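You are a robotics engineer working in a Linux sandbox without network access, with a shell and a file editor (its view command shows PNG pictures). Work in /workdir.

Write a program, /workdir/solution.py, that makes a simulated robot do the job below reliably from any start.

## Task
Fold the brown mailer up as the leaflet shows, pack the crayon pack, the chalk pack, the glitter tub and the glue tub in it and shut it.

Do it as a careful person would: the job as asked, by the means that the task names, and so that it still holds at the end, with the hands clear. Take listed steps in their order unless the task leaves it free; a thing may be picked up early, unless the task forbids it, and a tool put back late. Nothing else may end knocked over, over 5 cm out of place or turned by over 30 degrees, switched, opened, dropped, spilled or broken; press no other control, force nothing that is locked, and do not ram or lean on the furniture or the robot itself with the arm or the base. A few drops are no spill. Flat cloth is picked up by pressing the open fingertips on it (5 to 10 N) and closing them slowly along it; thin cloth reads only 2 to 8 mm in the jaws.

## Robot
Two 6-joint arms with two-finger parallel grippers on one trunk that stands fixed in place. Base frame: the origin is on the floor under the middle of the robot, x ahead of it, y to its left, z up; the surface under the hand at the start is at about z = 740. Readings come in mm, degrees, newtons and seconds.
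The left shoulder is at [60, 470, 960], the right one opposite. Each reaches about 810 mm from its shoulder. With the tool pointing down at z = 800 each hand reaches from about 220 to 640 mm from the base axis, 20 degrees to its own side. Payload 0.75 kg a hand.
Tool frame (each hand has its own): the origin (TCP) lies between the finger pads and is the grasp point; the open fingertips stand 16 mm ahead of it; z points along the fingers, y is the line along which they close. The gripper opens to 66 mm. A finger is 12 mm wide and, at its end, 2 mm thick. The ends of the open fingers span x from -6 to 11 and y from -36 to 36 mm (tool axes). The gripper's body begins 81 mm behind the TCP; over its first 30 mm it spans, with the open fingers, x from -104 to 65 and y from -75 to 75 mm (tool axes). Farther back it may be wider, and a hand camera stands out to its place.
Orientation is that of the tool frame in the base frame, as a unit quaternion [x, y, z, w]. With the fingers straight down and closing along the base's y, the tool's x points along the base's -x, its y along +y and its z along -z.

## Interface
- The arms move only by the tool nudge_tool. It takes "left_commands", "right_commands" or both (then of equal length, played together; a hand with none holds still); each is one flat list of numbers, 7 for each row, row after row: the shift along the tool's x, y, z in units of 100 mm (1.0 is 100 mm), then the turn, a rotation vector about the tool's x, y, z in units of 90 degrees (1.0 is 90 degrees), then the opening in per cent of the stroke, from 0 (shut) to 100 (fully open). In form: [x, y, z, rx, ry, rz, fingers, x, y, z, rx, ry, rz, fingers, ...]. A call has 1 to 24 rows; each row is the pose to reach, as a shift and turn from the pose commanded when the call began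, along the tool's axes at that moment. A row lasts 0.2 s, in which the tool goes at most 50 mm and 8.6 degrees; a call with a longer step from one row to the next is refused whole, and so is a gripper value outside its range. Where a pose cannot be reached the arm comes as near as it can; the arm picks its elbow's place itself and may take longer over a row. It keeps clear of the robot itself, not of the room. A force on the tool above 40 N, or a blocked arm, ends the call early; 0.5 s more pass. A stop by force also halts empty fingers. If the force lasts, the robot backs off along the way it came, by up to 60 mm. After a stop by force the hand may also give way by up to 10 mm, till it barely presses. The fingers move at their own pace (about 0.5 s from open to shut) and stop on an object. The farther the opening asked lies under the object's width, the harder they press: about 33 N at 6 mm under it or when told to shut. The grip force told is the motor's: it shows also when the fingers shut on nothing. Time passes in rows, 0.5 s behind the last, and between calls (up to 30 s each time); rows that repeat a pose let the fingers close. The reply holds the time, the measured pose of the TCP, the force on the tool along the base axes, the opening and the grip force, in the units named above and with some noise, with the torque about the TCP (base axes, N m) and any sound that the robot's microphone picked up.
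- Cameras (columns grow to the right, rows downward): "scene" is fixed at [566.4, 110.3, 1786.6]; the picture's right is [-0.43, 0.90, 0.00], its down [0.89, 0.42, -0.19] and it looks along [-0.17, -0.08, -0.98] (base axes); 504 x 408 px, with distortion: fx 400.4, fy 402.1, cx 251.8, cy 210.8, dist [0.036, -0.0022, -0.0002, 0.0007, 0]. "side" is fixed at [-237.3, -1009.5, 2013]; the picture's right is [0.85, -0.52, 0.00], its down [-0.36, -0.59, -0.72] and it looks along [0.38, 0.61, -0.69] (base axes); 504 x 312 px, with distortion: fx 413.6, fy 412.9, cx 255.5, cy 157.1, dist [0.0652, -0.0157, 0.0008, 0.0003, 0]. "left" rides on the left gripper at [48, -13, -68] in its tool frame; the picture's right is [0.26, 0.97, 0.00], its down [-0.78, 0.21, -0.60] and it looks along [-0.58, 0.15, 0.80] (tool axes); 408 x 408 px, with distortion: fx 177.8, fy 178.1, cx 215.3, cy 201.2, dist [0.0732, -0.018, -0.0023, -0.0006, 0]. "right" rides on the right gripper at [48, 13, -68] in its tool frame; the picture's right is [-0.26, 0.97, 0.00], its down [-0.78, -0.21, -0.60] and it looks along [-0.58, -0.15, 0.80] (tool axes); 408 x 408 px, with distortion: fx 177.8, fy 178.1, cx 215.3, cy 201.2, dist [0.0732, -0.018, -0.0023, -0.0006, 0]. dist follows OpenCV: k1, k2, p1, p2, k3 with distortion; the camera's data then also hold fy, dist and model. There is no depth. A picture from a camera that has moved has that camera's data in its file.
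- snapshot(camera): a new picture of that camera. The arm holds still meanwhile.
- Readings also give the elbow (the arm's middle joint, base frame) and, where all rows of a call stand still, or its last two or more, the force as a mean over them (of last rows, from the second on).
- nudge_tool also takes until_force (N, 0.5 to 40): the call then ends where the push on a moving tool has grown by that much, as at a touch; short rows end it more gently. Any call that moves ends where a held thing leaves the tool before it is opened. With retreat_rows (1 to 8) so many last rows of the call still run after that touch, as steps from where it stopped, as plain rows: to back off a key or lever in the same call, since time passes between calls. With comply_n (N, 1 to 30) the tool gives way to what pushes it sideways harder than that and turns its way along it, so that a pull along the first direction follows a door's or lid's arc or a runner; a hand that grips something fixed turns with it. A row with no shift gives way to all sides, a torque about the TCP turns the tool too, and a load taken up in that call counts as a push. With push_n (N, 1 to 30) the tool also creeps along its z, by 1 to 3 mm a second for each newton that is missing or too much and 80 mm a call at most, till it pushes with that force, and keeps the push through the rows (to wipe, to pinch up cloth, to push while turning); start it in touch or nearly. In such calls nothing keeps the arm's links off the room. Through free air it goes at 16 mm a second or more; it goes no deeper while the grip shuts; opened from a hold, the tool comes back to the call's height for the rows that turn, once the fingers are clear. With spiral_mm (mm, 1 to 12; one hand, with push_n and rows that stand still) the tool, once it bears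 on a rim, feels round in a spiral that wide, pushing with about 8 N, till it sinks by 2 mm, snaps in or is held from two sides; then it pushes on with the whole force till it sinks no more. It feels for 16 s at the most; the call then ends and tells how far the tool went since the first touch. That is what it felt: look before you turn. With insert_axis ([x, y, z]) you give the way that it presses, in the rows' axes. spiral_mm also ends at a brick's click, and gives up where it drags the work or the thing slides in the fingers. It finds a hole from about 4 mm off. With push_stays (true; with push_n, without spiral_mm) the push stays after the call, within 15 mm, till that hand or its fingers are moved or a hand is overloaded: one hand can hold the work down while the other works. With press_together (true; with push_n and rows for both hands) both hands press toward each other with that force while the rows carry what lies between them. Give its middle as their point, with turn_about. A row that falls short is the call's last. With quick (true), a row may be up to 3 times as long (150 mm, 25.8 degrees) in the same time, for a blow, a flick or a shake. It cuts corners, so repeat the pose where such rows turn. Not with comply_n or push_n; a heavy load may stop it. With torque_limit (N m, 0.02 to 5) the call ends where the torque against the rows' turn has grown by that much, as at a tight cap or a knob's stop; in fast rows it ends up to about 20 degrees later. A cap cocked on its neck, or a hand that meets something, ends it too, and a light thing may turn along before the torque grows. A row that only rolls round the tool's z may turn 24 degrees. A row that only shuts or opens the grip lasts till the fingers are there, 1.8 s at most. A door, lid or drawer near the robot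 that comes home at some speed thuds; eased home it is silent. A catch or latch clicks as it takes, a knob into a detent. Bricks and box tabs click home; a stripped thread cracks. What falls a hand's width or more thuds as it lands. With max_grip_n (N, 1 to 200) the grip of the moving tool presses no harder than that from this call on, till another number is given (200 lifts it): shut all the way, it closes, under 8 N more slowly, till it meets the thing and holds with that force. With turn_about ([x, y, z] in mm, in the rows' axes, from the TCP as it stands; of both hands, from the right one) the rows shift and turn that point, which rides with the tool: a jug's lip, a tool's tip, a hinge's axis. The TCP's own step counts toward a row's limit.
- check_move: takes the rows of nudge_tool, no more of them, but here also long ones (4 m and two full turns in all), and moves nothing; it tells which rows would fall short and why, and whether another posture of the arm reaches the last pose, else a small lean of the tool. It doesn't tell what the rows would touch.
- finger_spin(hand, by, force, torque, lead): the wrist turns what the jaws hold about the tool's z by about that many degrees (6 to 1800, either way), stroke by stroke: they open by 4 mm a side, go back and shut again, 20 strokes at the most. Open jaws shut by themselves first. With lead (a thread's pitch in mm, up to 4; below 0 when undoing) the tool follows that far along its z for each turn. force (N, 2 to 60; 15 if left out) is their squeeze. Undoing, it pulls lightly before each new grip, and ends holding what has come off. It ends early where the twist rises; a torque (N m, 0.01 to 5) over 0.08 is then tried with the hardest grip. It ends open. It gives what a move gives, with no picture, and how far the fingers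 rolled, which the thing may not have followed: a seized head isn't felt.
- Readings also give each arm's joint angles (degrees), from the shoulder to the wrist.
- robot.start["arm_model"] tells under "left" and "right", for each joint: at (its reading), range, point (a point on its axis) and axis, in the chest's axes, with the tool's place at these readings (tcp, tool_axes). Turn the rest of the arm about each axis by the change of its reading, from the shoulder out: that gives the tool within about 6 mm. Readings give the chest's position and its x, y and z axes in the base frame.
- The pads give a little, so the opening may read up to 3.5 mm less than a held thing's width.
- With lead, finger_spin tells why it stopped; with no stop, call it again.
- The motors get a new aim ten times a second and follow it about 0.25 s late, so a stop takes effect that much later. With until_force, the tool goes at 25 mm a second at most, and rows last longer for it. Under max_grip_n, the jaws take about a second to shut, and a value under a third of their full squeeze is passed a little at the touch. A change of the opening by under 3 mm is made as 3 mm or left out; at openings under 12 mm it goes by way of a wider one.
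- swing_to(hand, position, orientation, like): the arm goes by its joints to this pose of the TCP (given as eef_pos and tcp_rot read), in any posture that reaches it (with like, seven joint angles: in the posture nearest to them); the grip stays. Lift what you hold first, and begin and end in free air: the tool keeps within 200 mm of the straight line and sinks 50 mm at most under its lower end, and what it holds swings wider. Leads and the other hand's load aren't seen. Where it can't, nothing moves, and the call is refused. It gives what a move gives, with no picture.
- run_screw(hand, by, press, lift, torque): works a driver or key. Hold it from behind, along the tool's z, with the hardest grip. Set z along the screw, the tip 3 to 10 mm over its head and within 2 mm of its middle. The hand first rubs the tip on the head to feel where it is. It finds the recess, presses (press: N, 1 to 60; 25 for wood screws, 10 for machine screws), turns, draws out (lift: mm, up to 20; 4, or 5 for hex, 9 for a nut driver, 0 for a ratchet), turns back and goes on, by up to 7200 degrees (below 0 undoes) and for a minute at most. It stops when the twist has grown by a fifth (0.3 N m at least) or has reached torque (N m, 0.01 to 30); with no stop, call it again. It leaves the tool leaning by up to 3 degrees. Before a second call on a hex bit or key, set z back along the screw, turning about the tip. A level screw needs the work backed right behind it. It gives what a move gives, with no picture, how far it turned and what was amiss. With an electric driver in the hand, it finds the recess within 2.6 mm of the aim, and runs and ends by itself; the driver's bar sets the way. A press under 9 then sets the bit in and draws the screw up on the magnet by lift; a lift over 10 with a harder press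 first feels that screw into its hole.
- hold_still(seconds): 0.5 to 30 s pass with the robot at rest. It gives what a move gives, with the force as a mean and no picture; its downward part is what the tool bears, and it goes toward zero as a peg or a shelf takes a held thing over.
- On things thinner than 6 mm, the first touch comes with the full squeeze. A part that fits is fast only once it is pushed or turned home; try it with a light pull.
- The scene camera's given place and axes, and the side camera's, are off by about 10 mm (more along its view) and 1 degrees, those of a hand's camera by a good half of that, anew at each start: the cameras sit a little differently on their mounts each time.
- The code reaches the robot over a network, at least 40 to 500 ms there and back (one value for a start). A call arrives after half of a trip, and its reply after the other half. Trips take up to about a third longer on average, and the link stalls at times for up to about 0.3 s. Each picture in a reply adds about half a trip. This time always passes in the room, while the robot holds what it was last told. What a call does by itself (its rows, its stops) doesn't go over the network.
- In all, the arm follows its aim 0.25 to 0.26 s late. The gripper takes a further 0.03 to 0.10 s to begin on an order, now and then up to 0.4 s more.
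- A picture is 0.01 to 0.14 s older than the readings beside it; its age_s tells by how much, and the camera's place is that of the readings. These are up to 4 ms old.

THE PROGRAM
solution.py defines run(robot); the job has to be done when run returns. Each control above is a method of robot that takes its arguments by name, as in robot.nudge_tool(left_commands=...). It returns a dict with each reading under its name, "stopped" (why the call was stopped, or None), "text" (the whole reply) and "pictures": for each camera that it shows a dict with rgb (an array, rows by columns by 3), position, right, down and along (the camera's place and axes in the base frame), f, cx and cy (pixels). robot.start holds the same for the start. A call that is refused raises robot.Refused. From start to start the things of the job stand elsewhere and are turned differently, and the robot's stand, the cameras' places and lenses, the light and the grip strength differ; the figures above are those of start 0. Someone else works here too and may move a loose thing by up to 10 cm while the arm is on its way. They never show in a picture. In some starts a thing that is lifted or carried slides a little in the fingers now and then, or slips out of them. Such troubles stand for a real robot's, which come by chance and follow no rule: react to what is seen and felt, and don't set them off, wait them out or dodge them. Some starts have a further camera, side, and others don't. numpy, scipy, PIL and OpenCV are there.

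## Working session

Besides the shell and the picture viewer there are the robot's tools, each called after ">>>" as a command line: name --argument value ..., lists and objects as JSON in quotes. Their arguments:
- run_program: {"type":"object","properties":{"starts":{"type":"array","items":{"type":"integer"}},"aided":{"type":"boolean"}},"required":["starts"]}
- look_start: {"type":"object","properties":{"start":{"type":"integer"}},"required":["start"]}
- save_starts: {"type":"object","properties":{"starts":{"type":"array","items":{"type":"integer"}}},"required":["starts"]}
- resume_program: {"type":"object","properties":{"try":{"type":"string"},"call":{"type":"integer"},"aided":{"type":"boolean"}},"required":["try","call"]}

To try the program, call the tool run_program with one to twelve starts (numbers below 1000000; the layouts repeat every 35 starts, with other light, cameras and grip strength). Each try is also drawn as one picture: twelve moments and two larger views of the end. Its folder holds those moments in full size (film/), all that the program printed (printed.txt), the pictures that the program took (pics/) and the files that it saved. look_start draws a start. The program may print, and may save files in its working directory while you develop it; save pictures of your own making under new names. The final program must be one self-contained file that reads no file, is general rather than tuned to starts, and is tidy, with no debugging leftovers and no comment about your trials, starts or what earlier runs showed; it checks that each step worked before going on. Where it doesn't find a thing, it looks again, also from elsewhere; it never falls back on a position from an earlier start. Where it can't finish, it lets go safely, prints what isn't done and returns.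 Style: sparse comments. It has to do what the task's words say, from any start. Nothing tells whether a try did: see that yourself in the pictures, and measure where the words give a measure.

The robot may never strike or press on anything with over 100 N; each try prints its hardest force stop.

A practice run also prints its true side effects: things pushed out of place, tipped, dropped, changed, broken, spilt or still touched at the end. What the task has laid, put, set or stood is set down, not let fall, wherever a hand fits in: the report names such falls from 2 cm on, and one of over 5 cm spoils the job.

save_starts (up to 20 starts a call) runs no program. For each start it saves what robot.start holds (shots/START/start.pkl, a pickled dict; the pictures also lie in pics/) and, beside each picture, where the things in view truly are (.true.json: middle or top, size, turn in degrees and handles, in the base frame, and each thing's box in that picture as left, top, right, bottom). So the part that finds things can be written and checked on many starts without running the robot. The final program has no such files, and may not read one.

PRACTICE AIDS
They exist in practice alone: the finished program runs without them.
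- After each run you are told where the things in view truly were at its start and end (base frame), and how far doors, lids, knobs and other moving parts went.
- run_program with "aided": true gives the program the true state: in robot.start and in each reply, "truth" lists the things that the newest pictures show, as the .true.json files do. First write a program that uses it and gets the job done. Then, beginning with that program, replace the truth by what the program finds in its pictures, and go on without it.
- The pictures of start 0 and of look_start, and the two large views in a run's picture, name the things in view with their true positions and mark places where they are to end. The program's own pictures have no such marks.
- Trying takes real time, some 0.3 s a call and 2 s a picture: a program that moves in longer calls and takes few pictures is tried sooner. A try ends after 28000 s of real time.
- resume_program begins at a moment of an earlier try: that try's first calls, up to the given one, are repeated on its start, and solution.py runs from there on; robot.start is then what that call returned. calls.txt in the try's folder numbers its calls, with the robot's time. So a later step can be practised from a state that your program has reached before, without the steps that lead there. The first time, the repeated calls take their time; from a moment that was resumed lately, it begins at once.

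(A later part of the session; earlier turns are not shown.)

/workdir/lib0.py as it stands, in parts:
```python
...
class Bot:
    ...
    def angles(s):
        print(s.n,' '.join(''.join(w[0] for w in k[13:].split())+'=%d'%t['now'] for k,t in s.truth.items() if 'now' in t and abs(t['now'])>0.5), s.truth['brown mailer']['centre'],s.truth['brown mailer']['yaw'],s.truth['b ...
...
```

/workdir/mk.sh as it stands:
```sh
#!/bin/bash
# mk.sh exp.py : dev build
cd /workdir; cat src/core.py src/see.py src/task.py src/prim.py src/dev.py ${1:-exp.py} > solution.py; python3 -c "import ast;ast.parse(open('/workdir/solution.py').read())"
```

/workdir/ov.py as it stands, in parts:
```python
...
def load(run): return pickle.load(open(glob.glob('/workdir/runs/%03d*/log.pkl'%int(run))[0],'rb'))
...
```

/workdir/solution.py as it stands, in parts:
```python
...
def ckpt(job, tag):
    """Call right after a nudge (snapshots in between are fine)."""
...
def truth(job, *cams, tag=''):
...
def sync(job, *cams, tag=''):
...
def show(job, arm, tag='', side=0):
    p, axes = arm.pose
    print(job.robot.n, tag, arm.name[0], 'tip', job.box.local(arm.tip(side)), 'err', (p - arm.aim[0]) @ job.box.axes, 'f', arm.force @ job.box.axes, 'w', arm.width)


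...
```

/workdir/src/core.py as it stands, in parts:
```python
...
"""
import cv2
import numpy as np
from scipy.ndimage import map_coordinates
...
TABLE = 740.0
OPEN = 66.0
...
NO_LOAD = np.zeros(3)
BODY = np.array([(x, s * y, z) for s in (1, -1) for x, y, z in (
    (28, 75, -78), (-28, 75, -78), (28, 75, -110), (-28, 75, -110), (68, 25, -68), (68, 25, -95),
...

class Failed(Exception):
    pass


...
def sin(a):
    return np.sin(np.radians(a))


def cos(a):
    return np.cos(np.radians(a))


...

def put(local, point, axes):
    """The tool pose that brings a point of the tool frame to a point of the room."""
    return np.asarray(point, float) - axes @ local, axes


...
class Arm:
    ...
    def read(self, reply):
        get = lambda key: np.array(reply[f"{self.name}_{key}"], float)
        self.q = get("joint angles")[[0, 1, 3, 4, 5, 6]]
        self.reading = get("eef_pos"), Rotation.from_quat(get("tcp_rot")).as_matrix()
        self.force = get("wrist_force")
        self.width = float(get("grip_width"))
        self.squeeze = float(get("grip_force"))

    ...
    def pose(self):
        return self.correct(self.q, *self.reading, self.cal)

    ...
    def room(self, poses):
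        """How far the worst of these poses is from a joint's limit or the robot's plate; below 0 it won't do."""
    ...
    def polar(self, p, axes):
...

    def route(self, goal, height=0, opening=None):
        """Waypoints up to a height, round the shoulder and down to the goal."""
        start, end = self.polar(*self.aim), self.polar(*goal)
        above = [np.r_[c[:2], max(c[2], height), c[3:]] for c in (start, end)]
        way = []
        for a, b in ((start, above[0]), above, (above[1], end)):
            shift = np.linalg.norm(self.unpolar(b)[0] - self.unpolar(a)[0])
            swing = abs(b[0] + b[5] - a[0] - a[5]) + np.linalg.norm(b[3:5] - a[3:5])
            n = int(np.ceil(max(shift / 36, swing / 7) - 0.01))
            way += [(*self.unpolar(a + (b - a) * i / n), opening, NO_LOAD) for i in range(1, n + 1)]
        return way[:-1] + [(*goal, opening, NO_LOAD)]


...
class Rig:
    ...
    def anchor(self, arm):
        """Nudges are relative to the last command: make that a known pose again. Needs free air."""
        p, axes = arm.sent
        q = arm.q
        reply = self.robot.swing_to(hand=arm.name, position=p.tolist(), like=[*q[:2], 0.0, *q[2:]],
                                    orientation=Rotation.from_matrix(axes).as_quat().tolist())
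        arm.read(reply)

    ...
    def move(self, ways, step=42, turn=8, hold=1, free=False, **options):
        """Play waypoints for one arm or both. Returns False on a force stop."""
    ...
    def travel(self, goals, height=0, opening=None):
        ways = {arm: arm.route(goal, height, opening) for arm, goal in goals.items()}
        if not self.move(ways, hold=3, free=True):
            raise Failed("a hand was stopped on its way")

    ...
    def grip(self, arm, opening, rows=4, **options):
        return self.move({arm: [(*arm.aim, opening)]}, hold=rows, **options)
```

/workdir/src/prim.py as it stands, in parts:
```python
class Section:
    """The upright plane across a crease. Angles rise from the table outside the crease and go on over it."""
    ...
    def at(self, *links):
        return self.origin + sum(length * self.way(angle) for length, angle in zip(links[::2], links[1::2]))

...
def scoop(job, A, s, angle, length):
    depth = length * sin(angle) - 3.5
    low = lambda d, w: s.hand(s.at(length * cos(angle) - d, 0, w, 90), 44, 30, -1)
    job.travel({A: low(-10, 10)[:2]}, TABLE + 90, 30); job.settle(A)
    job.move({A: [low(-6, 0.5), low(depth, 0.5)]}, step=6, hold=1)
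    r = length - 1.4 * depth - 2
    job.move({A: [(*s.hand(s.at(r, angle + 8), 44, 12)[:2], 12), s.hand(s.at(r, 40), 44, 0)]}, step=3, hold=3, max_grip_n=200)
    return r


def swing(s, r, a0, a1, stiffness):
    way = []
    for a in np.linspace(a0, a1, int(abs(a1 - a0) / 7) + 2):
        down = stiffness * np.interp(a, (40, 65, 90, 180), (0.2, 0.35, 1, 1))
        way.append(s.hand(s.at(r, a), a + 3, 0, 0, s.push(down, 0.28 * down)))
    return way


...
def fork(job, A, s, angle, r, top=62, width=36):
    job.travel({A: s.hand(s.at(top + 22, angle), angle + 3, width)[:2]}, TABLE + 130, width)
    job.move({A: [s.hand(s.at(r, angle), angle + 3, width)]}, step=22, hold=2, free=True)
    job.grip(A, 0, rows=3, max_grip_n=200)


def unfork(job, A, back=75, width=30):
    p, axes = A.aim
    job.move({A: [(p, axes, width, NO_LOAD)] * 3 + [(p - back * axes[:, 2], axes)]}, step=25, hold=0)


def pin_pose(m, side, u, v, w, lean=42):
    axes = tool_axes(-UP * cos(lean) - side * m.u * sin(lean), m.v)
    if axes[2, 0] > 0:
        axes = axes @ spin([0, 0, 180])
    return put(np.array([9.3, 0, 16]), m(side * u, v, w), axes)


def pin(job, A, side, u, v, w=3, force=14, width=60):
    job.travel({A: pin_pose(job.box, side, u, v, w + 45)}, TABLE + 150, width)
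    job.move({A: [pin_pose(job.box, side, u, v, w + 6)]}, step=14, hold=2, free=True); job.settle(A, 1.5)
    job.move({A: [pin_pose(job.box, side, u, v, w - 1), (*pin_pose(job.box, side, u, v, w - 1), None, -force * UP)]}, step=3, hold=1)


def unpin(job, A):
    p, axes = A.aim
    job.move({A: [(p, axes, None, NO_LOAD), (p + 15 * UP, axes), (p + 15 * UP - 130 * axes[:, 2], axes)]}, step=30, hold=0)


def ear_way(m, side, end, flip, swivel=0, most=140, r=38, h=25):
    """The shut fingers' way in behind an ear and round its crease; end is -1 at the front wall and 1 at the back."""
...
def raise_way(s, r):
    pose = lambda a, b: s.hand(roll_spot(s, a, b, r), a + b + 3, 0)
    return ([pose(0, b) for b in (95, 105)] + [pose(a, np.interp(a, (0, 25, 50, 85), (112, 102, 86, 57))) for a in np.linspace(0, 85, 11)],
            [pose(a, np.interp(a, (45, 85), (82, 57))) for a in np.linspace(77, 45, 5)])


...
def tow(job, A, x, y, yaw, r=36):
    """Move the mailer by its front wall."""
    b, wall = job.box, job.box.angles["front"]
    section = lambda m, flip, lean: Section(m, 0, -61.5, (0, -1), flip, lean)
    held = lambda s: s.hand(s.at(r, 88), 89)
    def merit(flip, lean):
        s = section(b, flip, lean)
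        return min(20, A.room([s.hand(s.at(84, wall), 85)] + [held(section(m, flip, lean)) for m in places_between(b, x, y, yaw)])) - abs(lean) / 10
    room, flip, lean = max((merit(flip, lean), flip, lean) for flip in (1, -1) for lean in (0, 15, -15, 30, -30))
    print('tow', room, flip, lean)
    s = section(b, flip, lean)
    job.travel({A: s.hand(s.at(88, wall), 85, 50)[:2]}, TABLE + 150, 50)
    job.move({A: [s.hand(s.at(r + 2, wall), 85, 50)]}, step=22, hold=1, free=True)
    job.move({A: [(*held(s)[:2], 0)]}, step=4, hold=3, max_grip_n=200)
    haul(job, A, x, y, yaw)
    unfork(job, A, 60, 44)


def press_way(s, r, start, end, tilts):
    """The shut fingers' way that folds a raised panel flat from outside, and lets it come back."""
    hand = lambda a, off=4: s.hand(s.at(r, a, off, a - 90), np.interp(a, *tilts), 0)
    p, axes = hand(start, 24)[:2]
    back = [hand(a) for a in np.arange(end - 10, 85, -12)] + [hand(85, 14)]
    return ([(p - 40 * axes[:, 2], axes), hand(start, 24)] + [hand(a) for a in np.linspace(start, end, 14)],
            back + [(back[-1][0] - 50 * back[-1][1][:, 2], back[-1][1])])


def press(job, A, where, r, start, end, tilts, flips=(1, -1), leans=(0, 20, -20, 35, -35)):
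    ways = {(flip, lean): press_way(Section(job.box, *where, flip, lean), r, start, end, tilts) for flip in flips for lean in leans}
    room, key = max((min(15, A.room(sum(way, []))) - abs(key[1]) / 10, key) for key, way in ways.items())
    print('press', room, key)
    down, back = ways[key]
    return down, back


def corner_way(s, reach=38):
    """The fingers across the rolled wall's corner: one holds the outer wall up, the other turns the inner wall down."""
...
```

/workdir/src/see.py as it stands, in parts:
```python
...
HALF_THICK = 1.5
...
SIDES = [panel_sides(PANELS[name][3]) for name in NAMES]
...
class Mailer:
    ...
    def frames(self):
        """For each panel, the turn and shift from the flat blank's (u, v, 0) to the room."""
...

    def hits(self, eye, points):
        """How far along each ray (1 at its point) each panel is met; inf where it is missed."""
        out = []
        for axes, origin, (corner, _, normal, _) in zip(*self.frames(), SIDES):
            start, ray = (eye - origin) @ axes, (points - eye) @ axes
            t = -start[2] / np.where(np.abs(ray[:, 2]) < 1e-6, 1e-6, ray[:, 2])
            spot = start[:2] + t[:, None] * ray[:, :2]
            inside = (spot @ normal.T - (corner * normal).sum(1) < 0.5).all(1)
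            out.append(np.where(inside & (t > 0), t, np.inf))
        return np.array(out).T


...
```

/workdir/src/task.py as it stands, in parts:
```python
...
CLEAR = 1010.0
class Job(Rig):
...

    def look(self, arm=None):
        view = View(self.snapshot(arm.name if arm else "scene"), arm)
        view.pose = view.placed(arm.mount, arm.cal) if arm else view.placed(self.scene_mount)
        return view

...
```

```bash
cd /workdir
python3 - <<'E'
s=open('/workdir/src/see.py').read()
s=s.replace('''    def hits(self, eye, points):''','''    def distance(self, points):
        """How near the points come to the card."""
        nearest = np.inf
        for axes, origin, (corner, _, normal, _) in zip(*self.frames(), SIDES):
            local = (points - origin) @ axes
            beside = np.maximum((local[:, :2] @ normal.T - (corner * normal).sum(1)).max(1), 0)
            nearest = min(nearest, np.hypot(beside, local[:, 2]).min())
        return nearest - HALF_THICK

    def hits(self, eye, points):''')
open('/workdir/src/see.py','w').write(s)
s=open('/workdir/src/core.py').read()
a=s.index('BODY = np.array'); b=s.index('class Failed')
s=s[:a]+'''

def block(*spans):
    steps = [np.linspace(a, b, int((b - a) / 24) + 2) for a, b in spans]
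    return np.stack(np.meshgrid(*steps), -1).reshape(-1, 3)


BODY = np.vstack([block((-28, 28), (-75, 75), (-110, -78)), block((28, 68), (-25, 25), (-95, -68)),
                  block((-125, -28), (-22, 22), (-150, -97)), block((-35, 35), (-30, 30), (-230, -110))])
FINGER = np.array([(x, y, 16 - h) for h in range(0, 75, 12) for x in (-0.7 - 0.365 * h, 9.3 + 0.2 * h)
                   for y in (0.1 * h, np.interp(h, (0, 36, 56, 76), (2.3, 18, 25, 28)))])


'''+s[b:]
s=s.replace('''def put(local''','''def hand_points(poses, width):
    finger = FINGER + [0, width / 2, 0]
    points = np.vstack([BODY, finger, finger * [1, -1, 1]])
    return np.vstack([p + points @ axes.T for p, axes, *_ in poses])


def put(local''')
open('/workdir/src/core.py','w').write(s)
s=open('/workdir/src/task.py').read()
s=s.replace('''    def look(self, arm=None):''','''    def go(self, arm, pose, opening=None):
        """Travel by the lowest way that keeps clear of the mailer; the hand may back off along itself at each end."""
        opening = arm.opening if opening is None else opening
        start, best = arm.aim, (-np.inf, None)
        behind = lambda pose, d: (pose[0] - d * pose[1][:, 2], pose[1])
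        gap = lambda way: self.box.distance(hand_points(way, max(opening, arm.opening)))
        enough = min(22, gap([start]) - 2, gap([pose]) - 2)
        for height, out, into in sorted(product((0, TABLE + 110, TABLE + 190, CLEAR), (0, 70), (0, 70)),
                                        key=lambda c: max(c[0] - TABLE, 0) + c[1] + c[2]):
            way = [behind(start, out / 2), behind(start, out)][:out]
            way += arm.route(behind(pose, into), height, start=behind(start, out)) + [behind(pose, into / 2), pose][:into]
            if arm.room(way) >= 0 and gap(way) > best[0]:
                best = gap(way), way
                if best[0] >= enough:
                    break
        if best[0] < min(enough, 5):
            raise Failed(f"the {arm.name} hand finds no free way")
        if not self.move({arm: [(*w[:2], opening, NO_LOAD) for w in best[1]]}, hold=2, free=True):
            raise Failed("a hand was stopped on its way")

    def look(self, arm=None):''')
open('/workdir/src/task.py','w').write(s)
s=open('/workdir/src/core.py').read()
s=s.replace("def route(self, goal, height=0, opening=None):","def route(self, goal, height=0, opening=None, start=None):").replace("start, end = self.polar(*self.aim), self.polar(*goal)","start, end = self.polar(*(start or self.aim)), self.polar(*goal[:2])").replace("return way[:-1] + [(*goal, opening, NO_LOAD)]","return way[:-1] + [(*goal[:2], opening, NO_LOAD)]")
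s=s.replace("import cv2\n","from itertools import product\n\nimport cv2\n")
open('/workdir/src/core.py','w').write(s)
s=open('/workdir/src/prim.py').read()
s=s.replace("job.travel({A: s.hand(s.at(88, wall), 85, 50)[:2]}, TABLE + 150, 50)","job.go(A, s.hand(s.at(88, wall), 85, 50), 50)")
s=s.replace("job.travel({A: pin_pose(job.box, side, u, v, w + 45)}, TABLE + 150, width)","job.go(A, pin_pose(job.box, side, u, v, w + 30), width)")
s=s.replace("job.travel({A: low(-10, 10)[:2]}, TABLE + 90, 30)","job.go(A, low(-14, 12), 30)")
s=s.replace("job.travel({A: s.hand(s.at(top + 22, angle), angle + 3, width)[:2]}, TABLE + 130, width)","job.go(A, s.hand(s.at(top + 22, angle), angle + 3, width), width)")
s=s.replace("np.arange(end - 10, 85, -12)] + [hand(85, 14)]","np.arange(end - 10, 74, -12)] + [hand(72, 12)]")
s+='''

def right_wall(job, A, side, end, flip):
    """Push a wall in past upright, so that it comes to rest as steep as it will."""
    m = job.box
    s = Section(m, side * 103.3, 0, (side * cos(20), end * sin(20)), flip)
    wall = Section(m, side * 82, end * 61.5, (0, end))
    hand = lambda a, off: s.hand(wall.at(40, a, off, a - 90), 42, 0)
    start = hand(m.angles["front" if end < 0 else "back"], 24)
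    job.go(A, (start[0] - 45 * start[1][:, 2], start[1]), 0)
    job.move({A: [start, hand(80, 7), hand(104, 7), hand(85, 7), hand(70, 16), (start[0] - 45 * start[1][:, 2], start[1])]}, step=12, hold=0)
'''
open('/workdir/src/prim.py','w').write(s)
E
cat > exp.py <<'E'
def experiment(job, tag):
    L, R = job.arms
    job.anchor(L); job.anchor(R)
    if tag == 'back up':
        pin(job, R, 1, 185, 0)
        down, back = press(job, L, (-30, 61.5, (0, 1)), 52, 60, 140, ((60, 130, 170), (35, 85, 90)))
        job.go(L, down[0], 0)
        job.move({L: down[1:]}, step=12, hold=2); show(job, L); truth(job, 'left', 'scene')
        job.move({L: back}, step=18, hold=0); unpin(job, R)
        sync(job, 'left', 'scene', tag='set')
        tow(job, L, 412, 225, -90)
        sync(job, 'left', 'scene', tag='towed')
        pin(job, R, 1, 185, 0)
        for end in (-1, 1):
            into, fold, out = ear_way(job.box, -1, end, -1, most=135)
            job.go(L, into[0], 0)
            job.move({L: into[1:] + fold + out}, step=16, hold=0)
            sync(job, 'left', 'scene', tag='set')
        ckpt(job, 'ears')
    s3 = Section(job.box, -173.1, -33, (-1, 0), -1, -10); s1 = Section(job.box, -103.3, -33, (-1, 0), -1, -10)
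    r = scoop(job, L, s3, job.box.angles['inner', -1], 59.2)
    job.move({L: swing(s3, r, 42, 105, 2) + swing(s3, r, 95, 55, 0)}, hold=0); unfork(job, L, 45, 24)
    sync(job, 'left', 'scene', tag='set')
    down, back = press(job, L, (-173.1, 0, (-1, 0)), 42, 50, 166, ((50, 120, 166), (40, 58, 62)), flips=(-1,))
    job.go(L, down[0], 0)
    job.move({L: down[1:]}, step=10, hold=2); show(job, L); truth(job, 'left', 'scene')
    job.move({L: back}, step=18, hold=0)
    sync(job, 'left', 'scene', tag='preset')
    s3 = Section(job.box, -173.1, -33, (-1, 0), -1, -10); s1 = Section(job.box, -103.3, -33, (-1, 0), -1, -10)
    fork(job, L, s3, 85, 30, top=59)
    up, ease = raise_way(s1, 30)
    job.move({L: up}, step=14, hold=1); show(job, L); truth(job, 'left', 'scene')
    job.move({L: ease}, step=14, hold=0); unfork(job, L, 50, 30)
    sync(job, 'left', 'scene', tag='set'); ckpt(job, 'raised')
    for end in (-1, 1):
        right_wall(job, L, -1, end, -1)
    sync(job, 'left', 'scene', tag='set'); ckpt(job, 'righted')
E
./mk.sh; python3 -c "exec(open('solution.py').read()); print(BODY.shape)"
```

```text
(316, 3)
```

>>> resume_program --try "042_start27" --call 162 --aided true

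```text
start 27: the program ran to its end; ended at 357 s after 17 calls; force stops 1, the hardest at 45 N; side effects: kit box front is still touched; kit box right front ear is still touched; kit box left front ear is still touched; kit box lid is still touched; kit box left dust is still touched; picture: runs/046_start27/film.png
truly, at the start (base frame, mm): brown mailer middle [369.0, 146.0, 741.0], turned -89.0 degrees; crayon pack middle [561.0, -310.0, 753.0], turned -171.0 degrees; brown mailer inside top [373.0, 146.0, 743.0], turned -89.0 degrees; chalk pack middle [481.0, -317.0, 753.0], turned -176.0 degrees; glitter tub middle [551.0, -210.0, 756.0], turned -174.0 degrees; glue tub middle [472.0, -218.0, 756.0], turned -174.0 degrees; brown mailer right outer wall middle [371.0, 11.0, 741.0], turned to 0.0 degrees (shut 90.0, open 0.0); brown mailer right wall top middle [372.0, -23.0, 741.0], turned to 0.0 degrees (shut 90.0, open 0.0); brown mailer right front ear middle [280.0, 17.0, 741.0], turned to -0.0 degrees (shut 90.0, open 0.0); brown mailer right inner wall middle [373.0, -58.0, 741.0], turned to 0.0 degrees (shut 90.0, open 0.0); brown mailer right back ear middle [463.0, 21.0, 741.0], turned to 0.0 degrees (shut 90.0, open 0.0); brown mailer front wall middle [276.0, 145.0, 741.0], turned to 0.0 degrees (shut 90.0, open 0.0); brown mailer back wall middle [462.0, 148.0, 741.0], turned to -0.0 degrees (shut 90.0, open 0.0); brown mailer right lid wing middle [556.0, 34.0, 741.0], turned to 0.0 degrees (shut 90.0, open 0.0); brown mailer lid middle [553.0, 150.0, 741.0], turned to -0.0 degrees (shut 90.0, open 0.0); brown mailer left outer wall middle [366.0, 281.0, 741.0], turned to 0.0 degrees (shut 90.0, open 0.0)
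truly, at the end (base frame, mm): brown mailer middle [234.0, 214.0, 742.0], turned -90.0 degrees; crayon pack middle [561.0, -310.0, 753.0], turned -171.0 degrees; brown mailer inside top [238.0, 214.0, 743.0], turned -90.0 degrees; chalk pack middle [481.0, -317.0, 753.0], turned -176.0 degrees; glitter tub middle [551.0, -210.0, 756.0], turned -174.0 degrees; glue tub middle [472.0, -218.0, 756.0], turned -174.0 degrees; brown mailer lid middle [198.0, 214.0, 819.0], turned to 5.8 degrees (shut 90.0, open 0.0); brown mailer back wall middle [271.0, 214.0, 765.0], turned to 137.5 degrees (shut 90.0, open 0.0); brown mailer front wall middle [175.0, 214.0, 770.0], turned to 97.1 degrees (shut 90.0, open 0.0); brown mailer left lid wing middle [197.0, 330.0, 819.0], turned to -0.3 degrees (shut 90.0, open 0.0); brown mailer left back ear middle [274.0, 341.0, 766.0], turned to -5.8 degrees (shut 90.0, open 0.0); brown mailer tuck flap middle [122.0, 214.0, 861.0], turned to 15.1 degrees (shut 90.0, open 0.0); brown mailer right lid wing middle [197.0, 99.0, 819.0], turned to -0.4 degrees (shut 90.0, open 0.0); brown mailer left outer wall middle [234.0, 349.0, 742.0], turned to 0.0 degrees (shut 90.0, open 0.0); brown mailer left front ear middle [176.0, 341.0, 769.0], turned to 1.3 degrees (shut 90.0, open 0.0); brown mailer right back ear middle [274.0, 87.0, 766.0], turned to -5.8 degrees (shut 90.0, open 0.0)
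truly, parts that move: brown mailer right outer wall turns from 90 (shut) to 0 (open) degrees: 0 at the start, 0 to 0.5 on the way, -0 at the end; brown mailer right wall top turns from 90 (shut) to 0 (open) degrees: 0 at the start, -0.2 to 0.3 on the way, -0.2 at the end; brown mailer right front ear turns from 90 (shut) to 0 (open) degrees: -0 at the start, -1.2 to -0 on the way, -1.2 at the end; brown mailer right inner wall turns from 90 (shut) to 0 (open) degrees: 0 at the start, 0 to 0.2 on the way, 0.1 at the end; brown mailer right back ear turns from 90 (shut) to 0 (open) degrees: 0 at the start, -5.9 to 0 on the way, -5.8 at the end; brown mailer front wall turns from 90 (shut) to 0 (open) degrees: 0 at the start, 0 to 103.1 on the way, 97.1 at the end; brown mailer back wall turns from 90 (shut) to 0 (open) degrees: -0 at the start, -0 to 137.5 on the way, 137.5 at the end; brown mailer right lid wing turns from 90 (shut) to 0 (open) degrees: 0 at the start, -0.4 to 0.5 on the way, -0.4 at the end
resumed back up gap 0.7
press 6.425458619348738 (1, 35)
170  l tip [-29.1  30.1  46.5] err [0.7 5.4 6. ] f [ 0.2  7.9 -1.5] w 0.0
172  rfe=-1 rbe=-1 bw=130 l=7 lbe=-1 | [319.0, 240.0, 741.0] -87.0 0
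176 set bw=67 l=5 lbe=-1 tf=15 | [320.0, 240.0, 742.0] -87.0 0
tow 20.0 1 0
STOP 179 stopped in row 4 (left hand): the force on the tool passed its limit at 45 N (the readings are from after the 
Traceback (most recent call last):
  File "solution.py", line 1153, in run
    experiment(job, tag)
    ~~~~~~~~~~^^^^^^^^^^
  File "solution.py", line 1167, in experiment
    tow(job, L, 412, 225, -90)
    ~~~^^^^^^^^^^^^^^^^^^^^^^^
  File "solution.py", line 988, in tow
    job.move({A: [s.hand(s.at(r + 2, wall), 85, 50)]}, step=22, hold=1, free=True)
    ~~~~~~~~^^^^^^^^^^^^^^^^^^^^^^^^^^^^^^^^^^^^^^^^^^^^^^^^^^^^^^^^^^^^^^^^^^^^^^
  File "solution.py", line 1145, in logged_move
    if not ok: raise Failed('force stop')
               ^^^^^^^^^^^^^^^^^^^^^^^^^^
<run_path>.Failed: force stop
```

View /workdir/runs/046_start27/film.png

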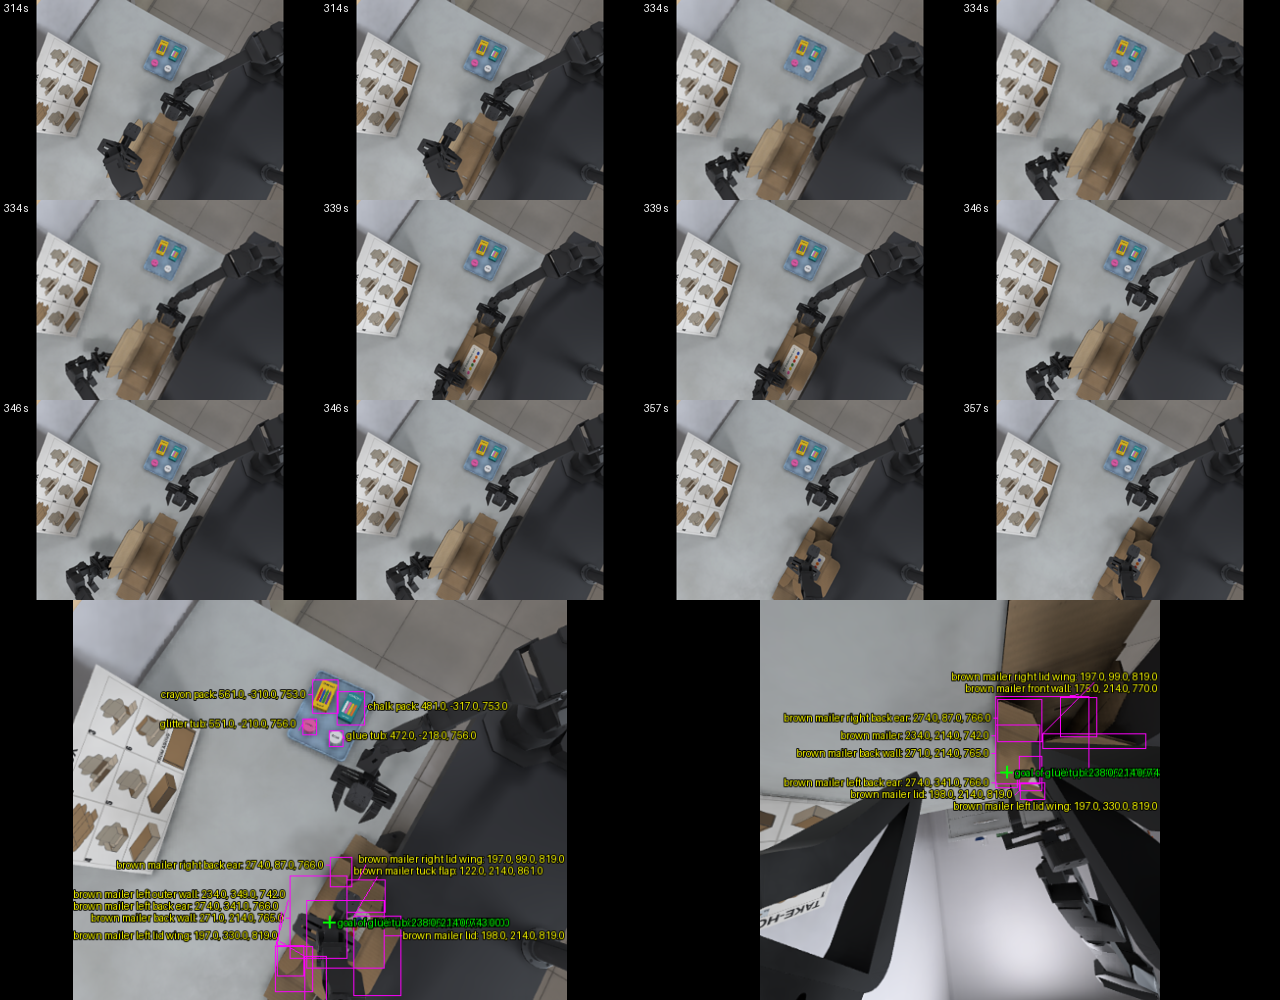

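```bash
cd /workdir && cat > t1.py <<'E'
exec(open('geo.py').read())
M=pickle.load(open('runs/046_start27/moves.pkl','rb')); G=pickle.load(open('runs/046_start27/log.pkl','rb'))
for m in M[-5:]: print(m['n'],m['arm'],m['aim'][0],m['aim'][1][:,2],m['aim'][1][:,0],m['q'],m['f'])
print(G[-1]['box'])
E
python3 t1.py; tail -12 runs/046_start27/calls.txt | cut -c1-200
```

```text
170 left [344.6 286.1 790.9] [-0.  -0.6 -0.8] [ 0.1 -0.8  0.6] [ 13.5  19.7 131.4  64.6  40.7  52.3] [ 7.9  0.3 -1.5]
173 left [445.7 320.6 824.4] [-0.6 -0.6 -0.6] [ 0.5 -0.8  0.4] [ 3.5 47.4 79.1 40.  95.6 99.6] [-11.2   0.5   3.3]
174 right [337.9 -33.3 871.7] [-0.   0.7 -0.7] [ 0.  -0.7 -0.7] [ 48.9  25.9 103.   51.7  35.4 -91.3] [ 6.8  7.9 -6.8]
178 left [230.1 232.4 840.4] [ 0.1  0.  -1. ] [-0.1  1.  -0. ] [ 57.6   2.3 132.3  -5.6  42.9 -24.6] [ 5.6 -7.4 -2.1]
179 left [255.  228.8 819.1] [ 0.1 -0.  -1. ] [-0.1  1.  -0. ] [ 54.4   8.  131.8  -7.7  35.8 -27. ] [ 7.9 -6.8 -4.8]
('Mailer', 322.0, 242.0, -86.7, {'floor': 0, 'front': 70.5, 'back': 63.8, 'lid': 5.0, 'tuck': 15.1, ('outer', 1): 0.5, ('top', 1): 0.3, ('inner', 1): 0.1, ('front ear', 1): -1.2, ('back ear', 1): -1.3, ('wing', 1): 0.5, ('outer', -1): -0.0, ('top', -1): 0.0, ('inner', -1): 16.4, ('front ear', -1): -1.2, ('back ear', -1): 0.4, ('wing', -1): 0.3}, 740.0)
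168 328.4 s nudge_tool
169 333.9 s nudge_tool
170 338.8 s nudge_tool
171 338.9 s snapshot
172 339.2 s snapshot
173 342.8 s nudge_tool
174 345.3 s nudge_tool
175 345.4 s snapshot
176 345.6 s snapshot
177 350.6 s nudge_tool
178 355.1 s nudge_tool
179 356.6 s nudge_tool
```

```bash
cd /workdir && python3 - <<'E'
s=open('/workdir/src/task.py').read()
a=s.index("        gap = lambda way: self.box.distance"); b=s.index("        if not self.move({arm: [(*w[:2], opening")
s=s[:a]+'''        for height, out, into in sorted(product((0, TABLE + 110, TABLE + 190, CLEAR), (0, 70), (0, 70)),
                                        key=lambda c: max(c[0] - TABLE, 0) + c[1] + c[2]):
            between = [behind(start, out)] + arm.route(behind(pose, into), height, start=behind(start, out))
            way = between + [pose][:into]
            gap = self.box.distance(hand_points(between, max(opening, arm.opening))) if arm.room(way[1:]) >= 0 else -np.inf
            if gap > best[0]:
                best = gap, way
            if gap >= 16:
                break
        if best[0] < 7:
            raise Failed(f"the {arm.name} hand finds no free way")
'''+s[b:]
open('/workdir/src/task.py','w').write(s)
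E
sed -i 's/52, 60, 140, ((60/52, 60, 150, ((60/' exp.py; ./mk.sh
```

```text
(no output)
```

>>> resume_program --try "042_start27" --call 162 --aided true

```text
start 27: the program ran to its end; ended at 467 s after 76 calls; force stops 0; side effects: kit box right inner is still touched; kit box left dust is still touched; picture: runs/047_start27/film.png
truly, at the start (base frame, mm): brown mailer middle [369.0, 146.0, 741.0], turned -89.0 degrees; crayon pack middle [561.0, -310.0, 753.0], turned -171.0 degrees; brown mailer inside top [373.0, 146.0, 743.0], turned -89.0 degrees; chalk pack middle [481.0, -317.0, 753.0], turned -176.0 degrees; glitter tub middle [551.0, -210.0, 756.0], turned -174.0 degrees; glue tub middle [472.0, -218.0, 756.0], turned -174.0 degrees; brown mailer right outer wall middle [371.0, 11.0, 741.0], turned to 0.0 degrees (shut 90.0, open 0.0); brown mailer right wall top middle [372.0, -23.0, 741.0], turned to 0.0 degrees (shut 90.0, open 0.0); brown mailer right front ear middle [280.0, 17.0, 741.0], turned to -0.0 degrees (shut 90.0, open 0.0); brown mailer right inner wall middle [373.0, -58.0, 741.0], turned to 0.0 degrees (shut 90.0, open 0.0); brown mailer right back ear middle [463.0, 21.0, 741.0], turned to 0.0 degrees (shut 90.0, open 0.0); brown mailer front wall middle [276.0, 145.0, 741.0], turned to 0.0 degrees (shut 90.0, open 0.0); brown mailer back wall middle [462.0, 148.0, 741.0], turned to -0.0 degrees (shut 90.0, open 0.0); brown mailer right lid wing middle [556.0, 34.0, 741.0], turned to 0.0 degrees (shut 90.0, open 0.0); brown mailer lid middle [553.0, 150.0, 741.0], turned to -0.0 degrees (shut 90.0, open 0.0); brown mailer left outer wall middle [366.0, 281.0, 741.0], turned to 0.0 degrees (shut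 90.0, open 0.0)
truly, at the end (base frame, mm): brown mailer middle [410.0, 220.0, 750.0], turned -90.0 degrees; crayon pack middle [561.0, -310.0, 753.0], turned -171.0 degrees; brown mailer inside top [414.0, 220.0, 751.0], turned -90.0 degrees; chalk pack middle [481.0, -317.0, 753.0], turned -176.0 degrees; glitter tub middle [551.0, -210.0, 756.0], turned -174.0 degrees; glue tub middle [472.0, -218.0, 756.0], turned -174.0 degrees; brown mailer right inner wall middle [409.0, 16.0, 741.0], turned to 0.5 degrees (shut 90.0, open 0.0); brown mailer right wall top middle [409.0, 50.0, 741.0], turned to 1.1 degrees (shut 90.0, open 0.0); brown mailer left lid wing middle [529.0, 328.0, 867.0], turned to 1.0 degrees (shut 90.0, open 0.0); brown mailer right outer wall middle [410.0, 85.0, 742.0], turned to 2.0 degrees (shut 90.0, open 0.0); brown mailer left back ear middle [467.0, 331.0, 795.0], turned to 59.2 degrees (shut 90.0, open 0.0); brown mailer right front ear middle [338.0, 91.0, 770.0], turned to -1.2 degrees (shut 90.0, open 0.0); brown mailer right back ear middle [487.0, 91.0, 768.0], turned to -0.8 degrees (shut 90.0, open 0.0); brown mailer left inner wall middle [411.0, 386.0, 806.0], turned to 79.9 degrees (shut 90.0, open 0.0); brown mailer left outer wall middle [411.0, 353.0, 765.0], turned to 12.6 degrees (shut 90.0, open 0.0); brown mailer left wall top middle [411.0, 387.0, 775.0], turned to 1.3 degrees (shut 90.0, open 0.0)
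truly, parts that move: brown mailer right outer wall turns from 90 (shut) to 0 (open) degrees: 0 at the start, -0.1 to 2 on the way, 2 at the end; brown mailer right wall top turns from 90 (shut) to 0 (open) degrees: 0 at the start, -0.3 to 1.1 on the way, 1.1 at the end; brown mailer right front ear turns from 90 (shut) to 0 (open) degrees: -0 at the start, -1.2 to -0 on the way, -1.2 at the end; brown mailer right inner wall turns from 90 (shut) to 0 (open) degrees: 0 at the start, 0 to 0.5 on the way, 0.5 at the end; brown mailer right back ear turns from 90 (shut) to 0 (open) degrees: 0 at the start, -4.7 to 0 on the way, -0.8 at the end; brown mailer front wall turns from 90 (shut) to 0 (open) degrees: 0 at the start, 0 to 88.7 on the way, 71.8 at the end; brown mailer back wall turns from 90 (shut) to 0 (open) degrees: -0 at the start, -0 to 138.4 on the way, 69.8 at the end; brown mailer right lid wing turns from 90 (shut) to 0 (open) degrees: 0 at the start, 0 to 0.5 on the way, 0.5 at the end
resumed back up gap 0.7
press 6.425458619348738 (1, 35)
172  l tip [-33.2  24.8  40.4] err [-3.2  5.7  7.1] f [0.1 6.1 8.9] w 0.0
174  rfe=-1 rbe=-5 bw=138 l=6 lbe=-5 | [320.0, 240.0, 741.0] -87.0 0
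178 set bw=72 l=5 lbe=-1 tf=15 | [319.0, 239.0, 741.0] -87.0 0
tow 20.0 1 0
187 towed rfe=-1 fw=72 bw=70 l=5 lfe=-1 | [410.0, 220.0, 741.0] -90.0 0
197 set rfe=-1 rbe=-1 liw=16 lfe=58 lbe=-1 | [410.0, 220.0, 741.0] -90.0 0
202 set rfe=-1 rbe=-1 liw=16 lbe=59 | [410.0, 220.0, 742.0] -90.0 0
CKPT ears call 203 t 401
213 set rfe=-1 rbe=-1 low=1 liw=43 lwt=1 lfe=58 lbe=59 | [409.0, 220.0, 742.0] -90.0 0
press 15.0 (-1, 0)
215  l tip [-137.     1.6   15.6] err [-3.7  1.5  0.1] f [-3.4 -4.4  5.3] w 0.0
217  rfe=-1 rbe=-1 liw=151 lwt=10 lfe=76 lbe=75 | [409.0, 220.0, 742.0] -90.0 0
220 preset rfe=-1 rbe=-1 liw=80 lwt=1 lfe=58 lbe=59 | [409.0, 220.0, 742.0] -90.0 0
224  l tip [-89.5 -32.5  87.5] err [-5.   0.7 -2.5] f [-10.   -5.4   4. ] w 1.8
226  rfe=-1 rbe=-1 fw=62 low=81 liw=63 lwt=1 lfe=85 lbe=85 | [408.0, 220.0, 742.0] -90.0 0
230 set rfe=-1 rbe=-1 fw=62 low=39 liw=81 lwt=1 lfe=58 lbe=59 | [408.0, 220.0, 742.0] -90.0 0
CKPT raised call 231 t 449
237 set row=2 rwt=1 rfe=-1 rbe=-1 low=13 liw=80 lwt=1 lbe=59 llw=1 | [410.0, 220.0, 750.0] -90.0 4
CKPT righted call 238 t 467
```

```bash
cd /workdir && cat > exp.py <<'E'
def experiment(job, tag):
    L, R = job.arms
    job.anchor(L); job.anchor(R)
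    s = Section(job.box, -103.3, -30, (-1, 0), -1, -10)
    rise, shut = corner_way(s); print(L.room(rise + shut))
    job.go(L, rise[0], OPEN)
    for part in (rise[1:], shut[:2], shut[2:4], shut[4:6], shut[6:7], shut[7:8], shut[8:9], shut[9:]):
        job.move({L: part}, step=8, hold=3, max_grip_n=15); show(job, L, '%.0f' % L.squeeze, s.flip); truth(job, 'left', 'scene')
    ckpt(job, 'pinched')
    job.grip(L, 0, max_grip_n=200); show(job, L, '%.0f' % L.squeeze); truth(job, 'left', 'scene')
    unfork(job, L, 70, 40)
    sync(job, 'left', 'scene', tag='set'); ckpt(job, 'rolled')
E
./mk.sh
```

```text
(no output)
```

>>> resume_program --try "047_start27" --call 231 --aided true

```text
start 27: the program ran to its end; ended at 470 s after 19 calls; force stops 1, the hardest at 41 N; side effects: kit box right inner is still touched; kit box left side is still touched; kit box left inner is still touched; picture: runs/048_start27/film.png
truly, at the start (base frame, mm): brown mailer middle [369.0, 146.0, 741.0], turned -89.0 degrees; crayon pack middle [561.0, -310.0, 753.0], turned -171.0 degrees; brown mailer inside top [373.0, 146.0, 743.0], turned -89.0 degrees; chalk pack middle [481.0, -317.0, 753.0], turned -176.0 degrees; glitter tub middle [551.0, -210.0, 756.0], turned -174.0 degrees; glue tub middle [472.0, -218.0, 756.0], turned -174.0 degrees; brown mailer right outer wall middle [371.0, 11.0, 741.0], turned to 0.0 degrees (shut 90.0, open 0.0); brown mailer right wall top middle [372.0, -23.0, 741.0], turned to 0.0 degrees (shut 90.0, open 0.0); brown mailer right front ear middle [280.0, 17.0, 741.0], turned to -0.0 degrees (shut 90.0, open 0.0); brown mailer right inner wall middle [373.0, -58.0, 741.0], turned to 0.0 degrees (shut 90.0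, open 0.0); brown mailer right back ear middle [463.0, 21.0, 741.0], turned to 0.0 degrees (shut 90.0, open 0.0); brown mailer front wall middle [276.0, 145.0, 741.0], turned to 0.0 degrees (shut 90.0, open 0.0); brown mailer back wall middle [462.0, 148.0, 741.0], turned to -0.0 degrees (shut 90.0, open 0.0); brown mailer right lid wing middle [556.0, 34.0, 741.0], turned to 0.0 degrees (shut 90.0, open 0.0); brown mailer lid middle [553.0, 150.0, 741.0], turned to -0.0 degrees (shut 90.0, open 0.0); brown mailer left outer wall middle [366.0, 281.0, 741.0], turned to 0.0 degrees (shut 90.0, open 0.0)
truly, at the end (base frame, mm): brown mailer middle [410.0, 220.0, 742.0], turned -90.0 degrees; crayon pack middle [561.0, -310.0, 753.0], turned -171.0 degrees; brown mailer inside top [414.0, 220.0, 743.0], turned -90.0 degrees; chalk pack middle [481.0, -317.0, 753.0], turned -176.0 degrees; glitter tub middle [551.0, -210.0, 756.0], turned -174.0 degrees; glue tub middle [472.0, -218.0, 756.0], turned -174.0 degrees; brown mailer right inner wall middle [410.0, 16.0, 741.0], turned to 0.1 degrees (shut 90.0, open 0.0); brown mailer right wall top middle [410.0, 51.0, 742.0], turned to -0.1 degrees (shut 90.0, open 0.0); brown mailer left inner wall middle [410.0, 286.0, 805.0], turned to 92.3 degrees (shut 90.0, open 0.0); brown mailer left wall top middle [410.0, 317.0, 808.0], turned to 3.9 degrees (shut 90.0, open 0.0); brown mailer left front ear middle [358.0, 315.0, 781.0], turned to 101.8 degrees (shut 90.0, open 0.0); brown mailer left outer wall middle [410.0, 321.0, 773.0], turned to 95.7 degrees (shut 90.0, open 0.0); brown mailer right outer wall middle [410.0, 85.0, 742.0], turned to 0.0 degrees (shut 90.0, open 0.0); brown mailer left back ear middle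 [462.0, 315.0, 781.0], turned to 101.9 degrees (shut 90.0, open 0.0); brown mailer right back ear middle [486.0, 93.0, 768.0], turned to -0.8 degrees (shut 90.0, open 0.0); brown mailer right front ear middle [334.0, 93.0, 768.0], turned to -1.2 degrees (shut 90.0, open 0.0)
truly, parts that move: brown mailer right outer wall turns from 90 (shut) to 0 (open) degrees: 0 at the start, 0 to 1.4 on the way, 0 at the end; brown mailer right wall top turns from 90 (shut) to 0 (open) degrees: 0 at the start, -0.3 to 0.3 on the way, -0.1 at the end; brown mailer right front ear turns from 90 (shut) to 0 (open) degrees: -0 at the start, -1.2 to -0 on the way, -1.2 at the end; brown mailer right inner wall turns from 90 (shut) to 0 (open) degrees: 0 at the start, 0 to 0.3 on the way, 0.1 at the end; brown mailer right back ear turns from 90 (shut) to 0 (open) degrees: 0 at the start, -4.7 to 0 on the way, -0.8 at the end; brown mailer front wall turns from 90 (shut) to 0 (open) degrees: 0 at the start, 0 to 88.7 on the way, 56.4 at the end; brown mailer back wall turns from 90 (shut) to 0 (open) degrees: -0 at the start, -0 to 138.4 on the way, 69.8 at the end; brown mailer right lid wing turns from 90 (shut) to 0 (open) degrees: 0 at the start, 0 to 0.5 on the way, 0.5 at the end
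resumed raised gap 0.7
17.113452723419798
235 0 l tip [-70.9 -29.   84.5] err [-5.9  0.7  0.3] f [-4.6  5.6 -8.8] w 66.1
237  rfe=-1 rbe=-1 fw=56 low=76 liw=88 lwt=1 lfe=81 lbe=82 | [409.0, 220.0, 742.0] -90.0 0
238 9 l tip [-66.7 -28.2  78.4] err [-0.2  1.5  6.8] f [-1.7  3.   2.6] w 58.7
240  rfe=-1 rbe=-1 low=84 liw=89 lfe=90 lbe=92 | [409.0, 220.0, 741.0] -90.0 0
241 13 l tip [-60.1 -27.6  71.5] err [ 7.7  2.4 11.8] f [-0.3 -3.9 12.8] w 51.7
243  rfe=-1 rbe=-1 low=93 liw=89 lwt=-1 lfe=101 lbe=103 | [409.0, 220.0, 741.0] -90.0 0
244 14 l tip [-53.3 -27.3  65.7] err [16.6  2.6 16.8] f [ 4.4 -5.1 15.7] w 47.5
246  rfe=-1 rbe=-1 low=99 liw=89 lwt=-1 lfe=109 lbe=111 | [409.0, 220.0, 741.0] -90.0 0
247 16 l tip [-51.3 -27.   62.5] err [20.1  2.9 19.5] f [ 3.5 -6.9 23.8] w 45.5
249  rfe=-1 rbe=-1 low=101 liw=88 lwt=3 lfe=112 lbe=114 | [409.0, 220.0, 741.0] -90.0 0
STOP 250 stopped in row 3 (left hand): the force on the tool passed its limit at 41 N (the readings are from after the 
Traceback (most recent call last):
  File "solution.py", line 1152, in run
    experiment(job, tag)
    ~~~~~~~~~~^^^^^^^^^^
  File "solution.py", line 1163, in experiment
    job.move({L: part}, step=8, hold=3, max_grip_n=15); show(job, L, '%.0f' % L.squeeze, s.flip); truth(job, 'left', 'scene')
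    ~~~~~~~~^^^^^^^^^^^^^^^^^^^^^^^^^^^^^^^^^^^^^^^^^^
  File "solution.py", line 1144, in logged_move
    if not ok: raise Failed('force stop')
               ^^^^^^^^^^^^^^^^^^^^^^^^^^
<run_path>.Failed: force stop
```

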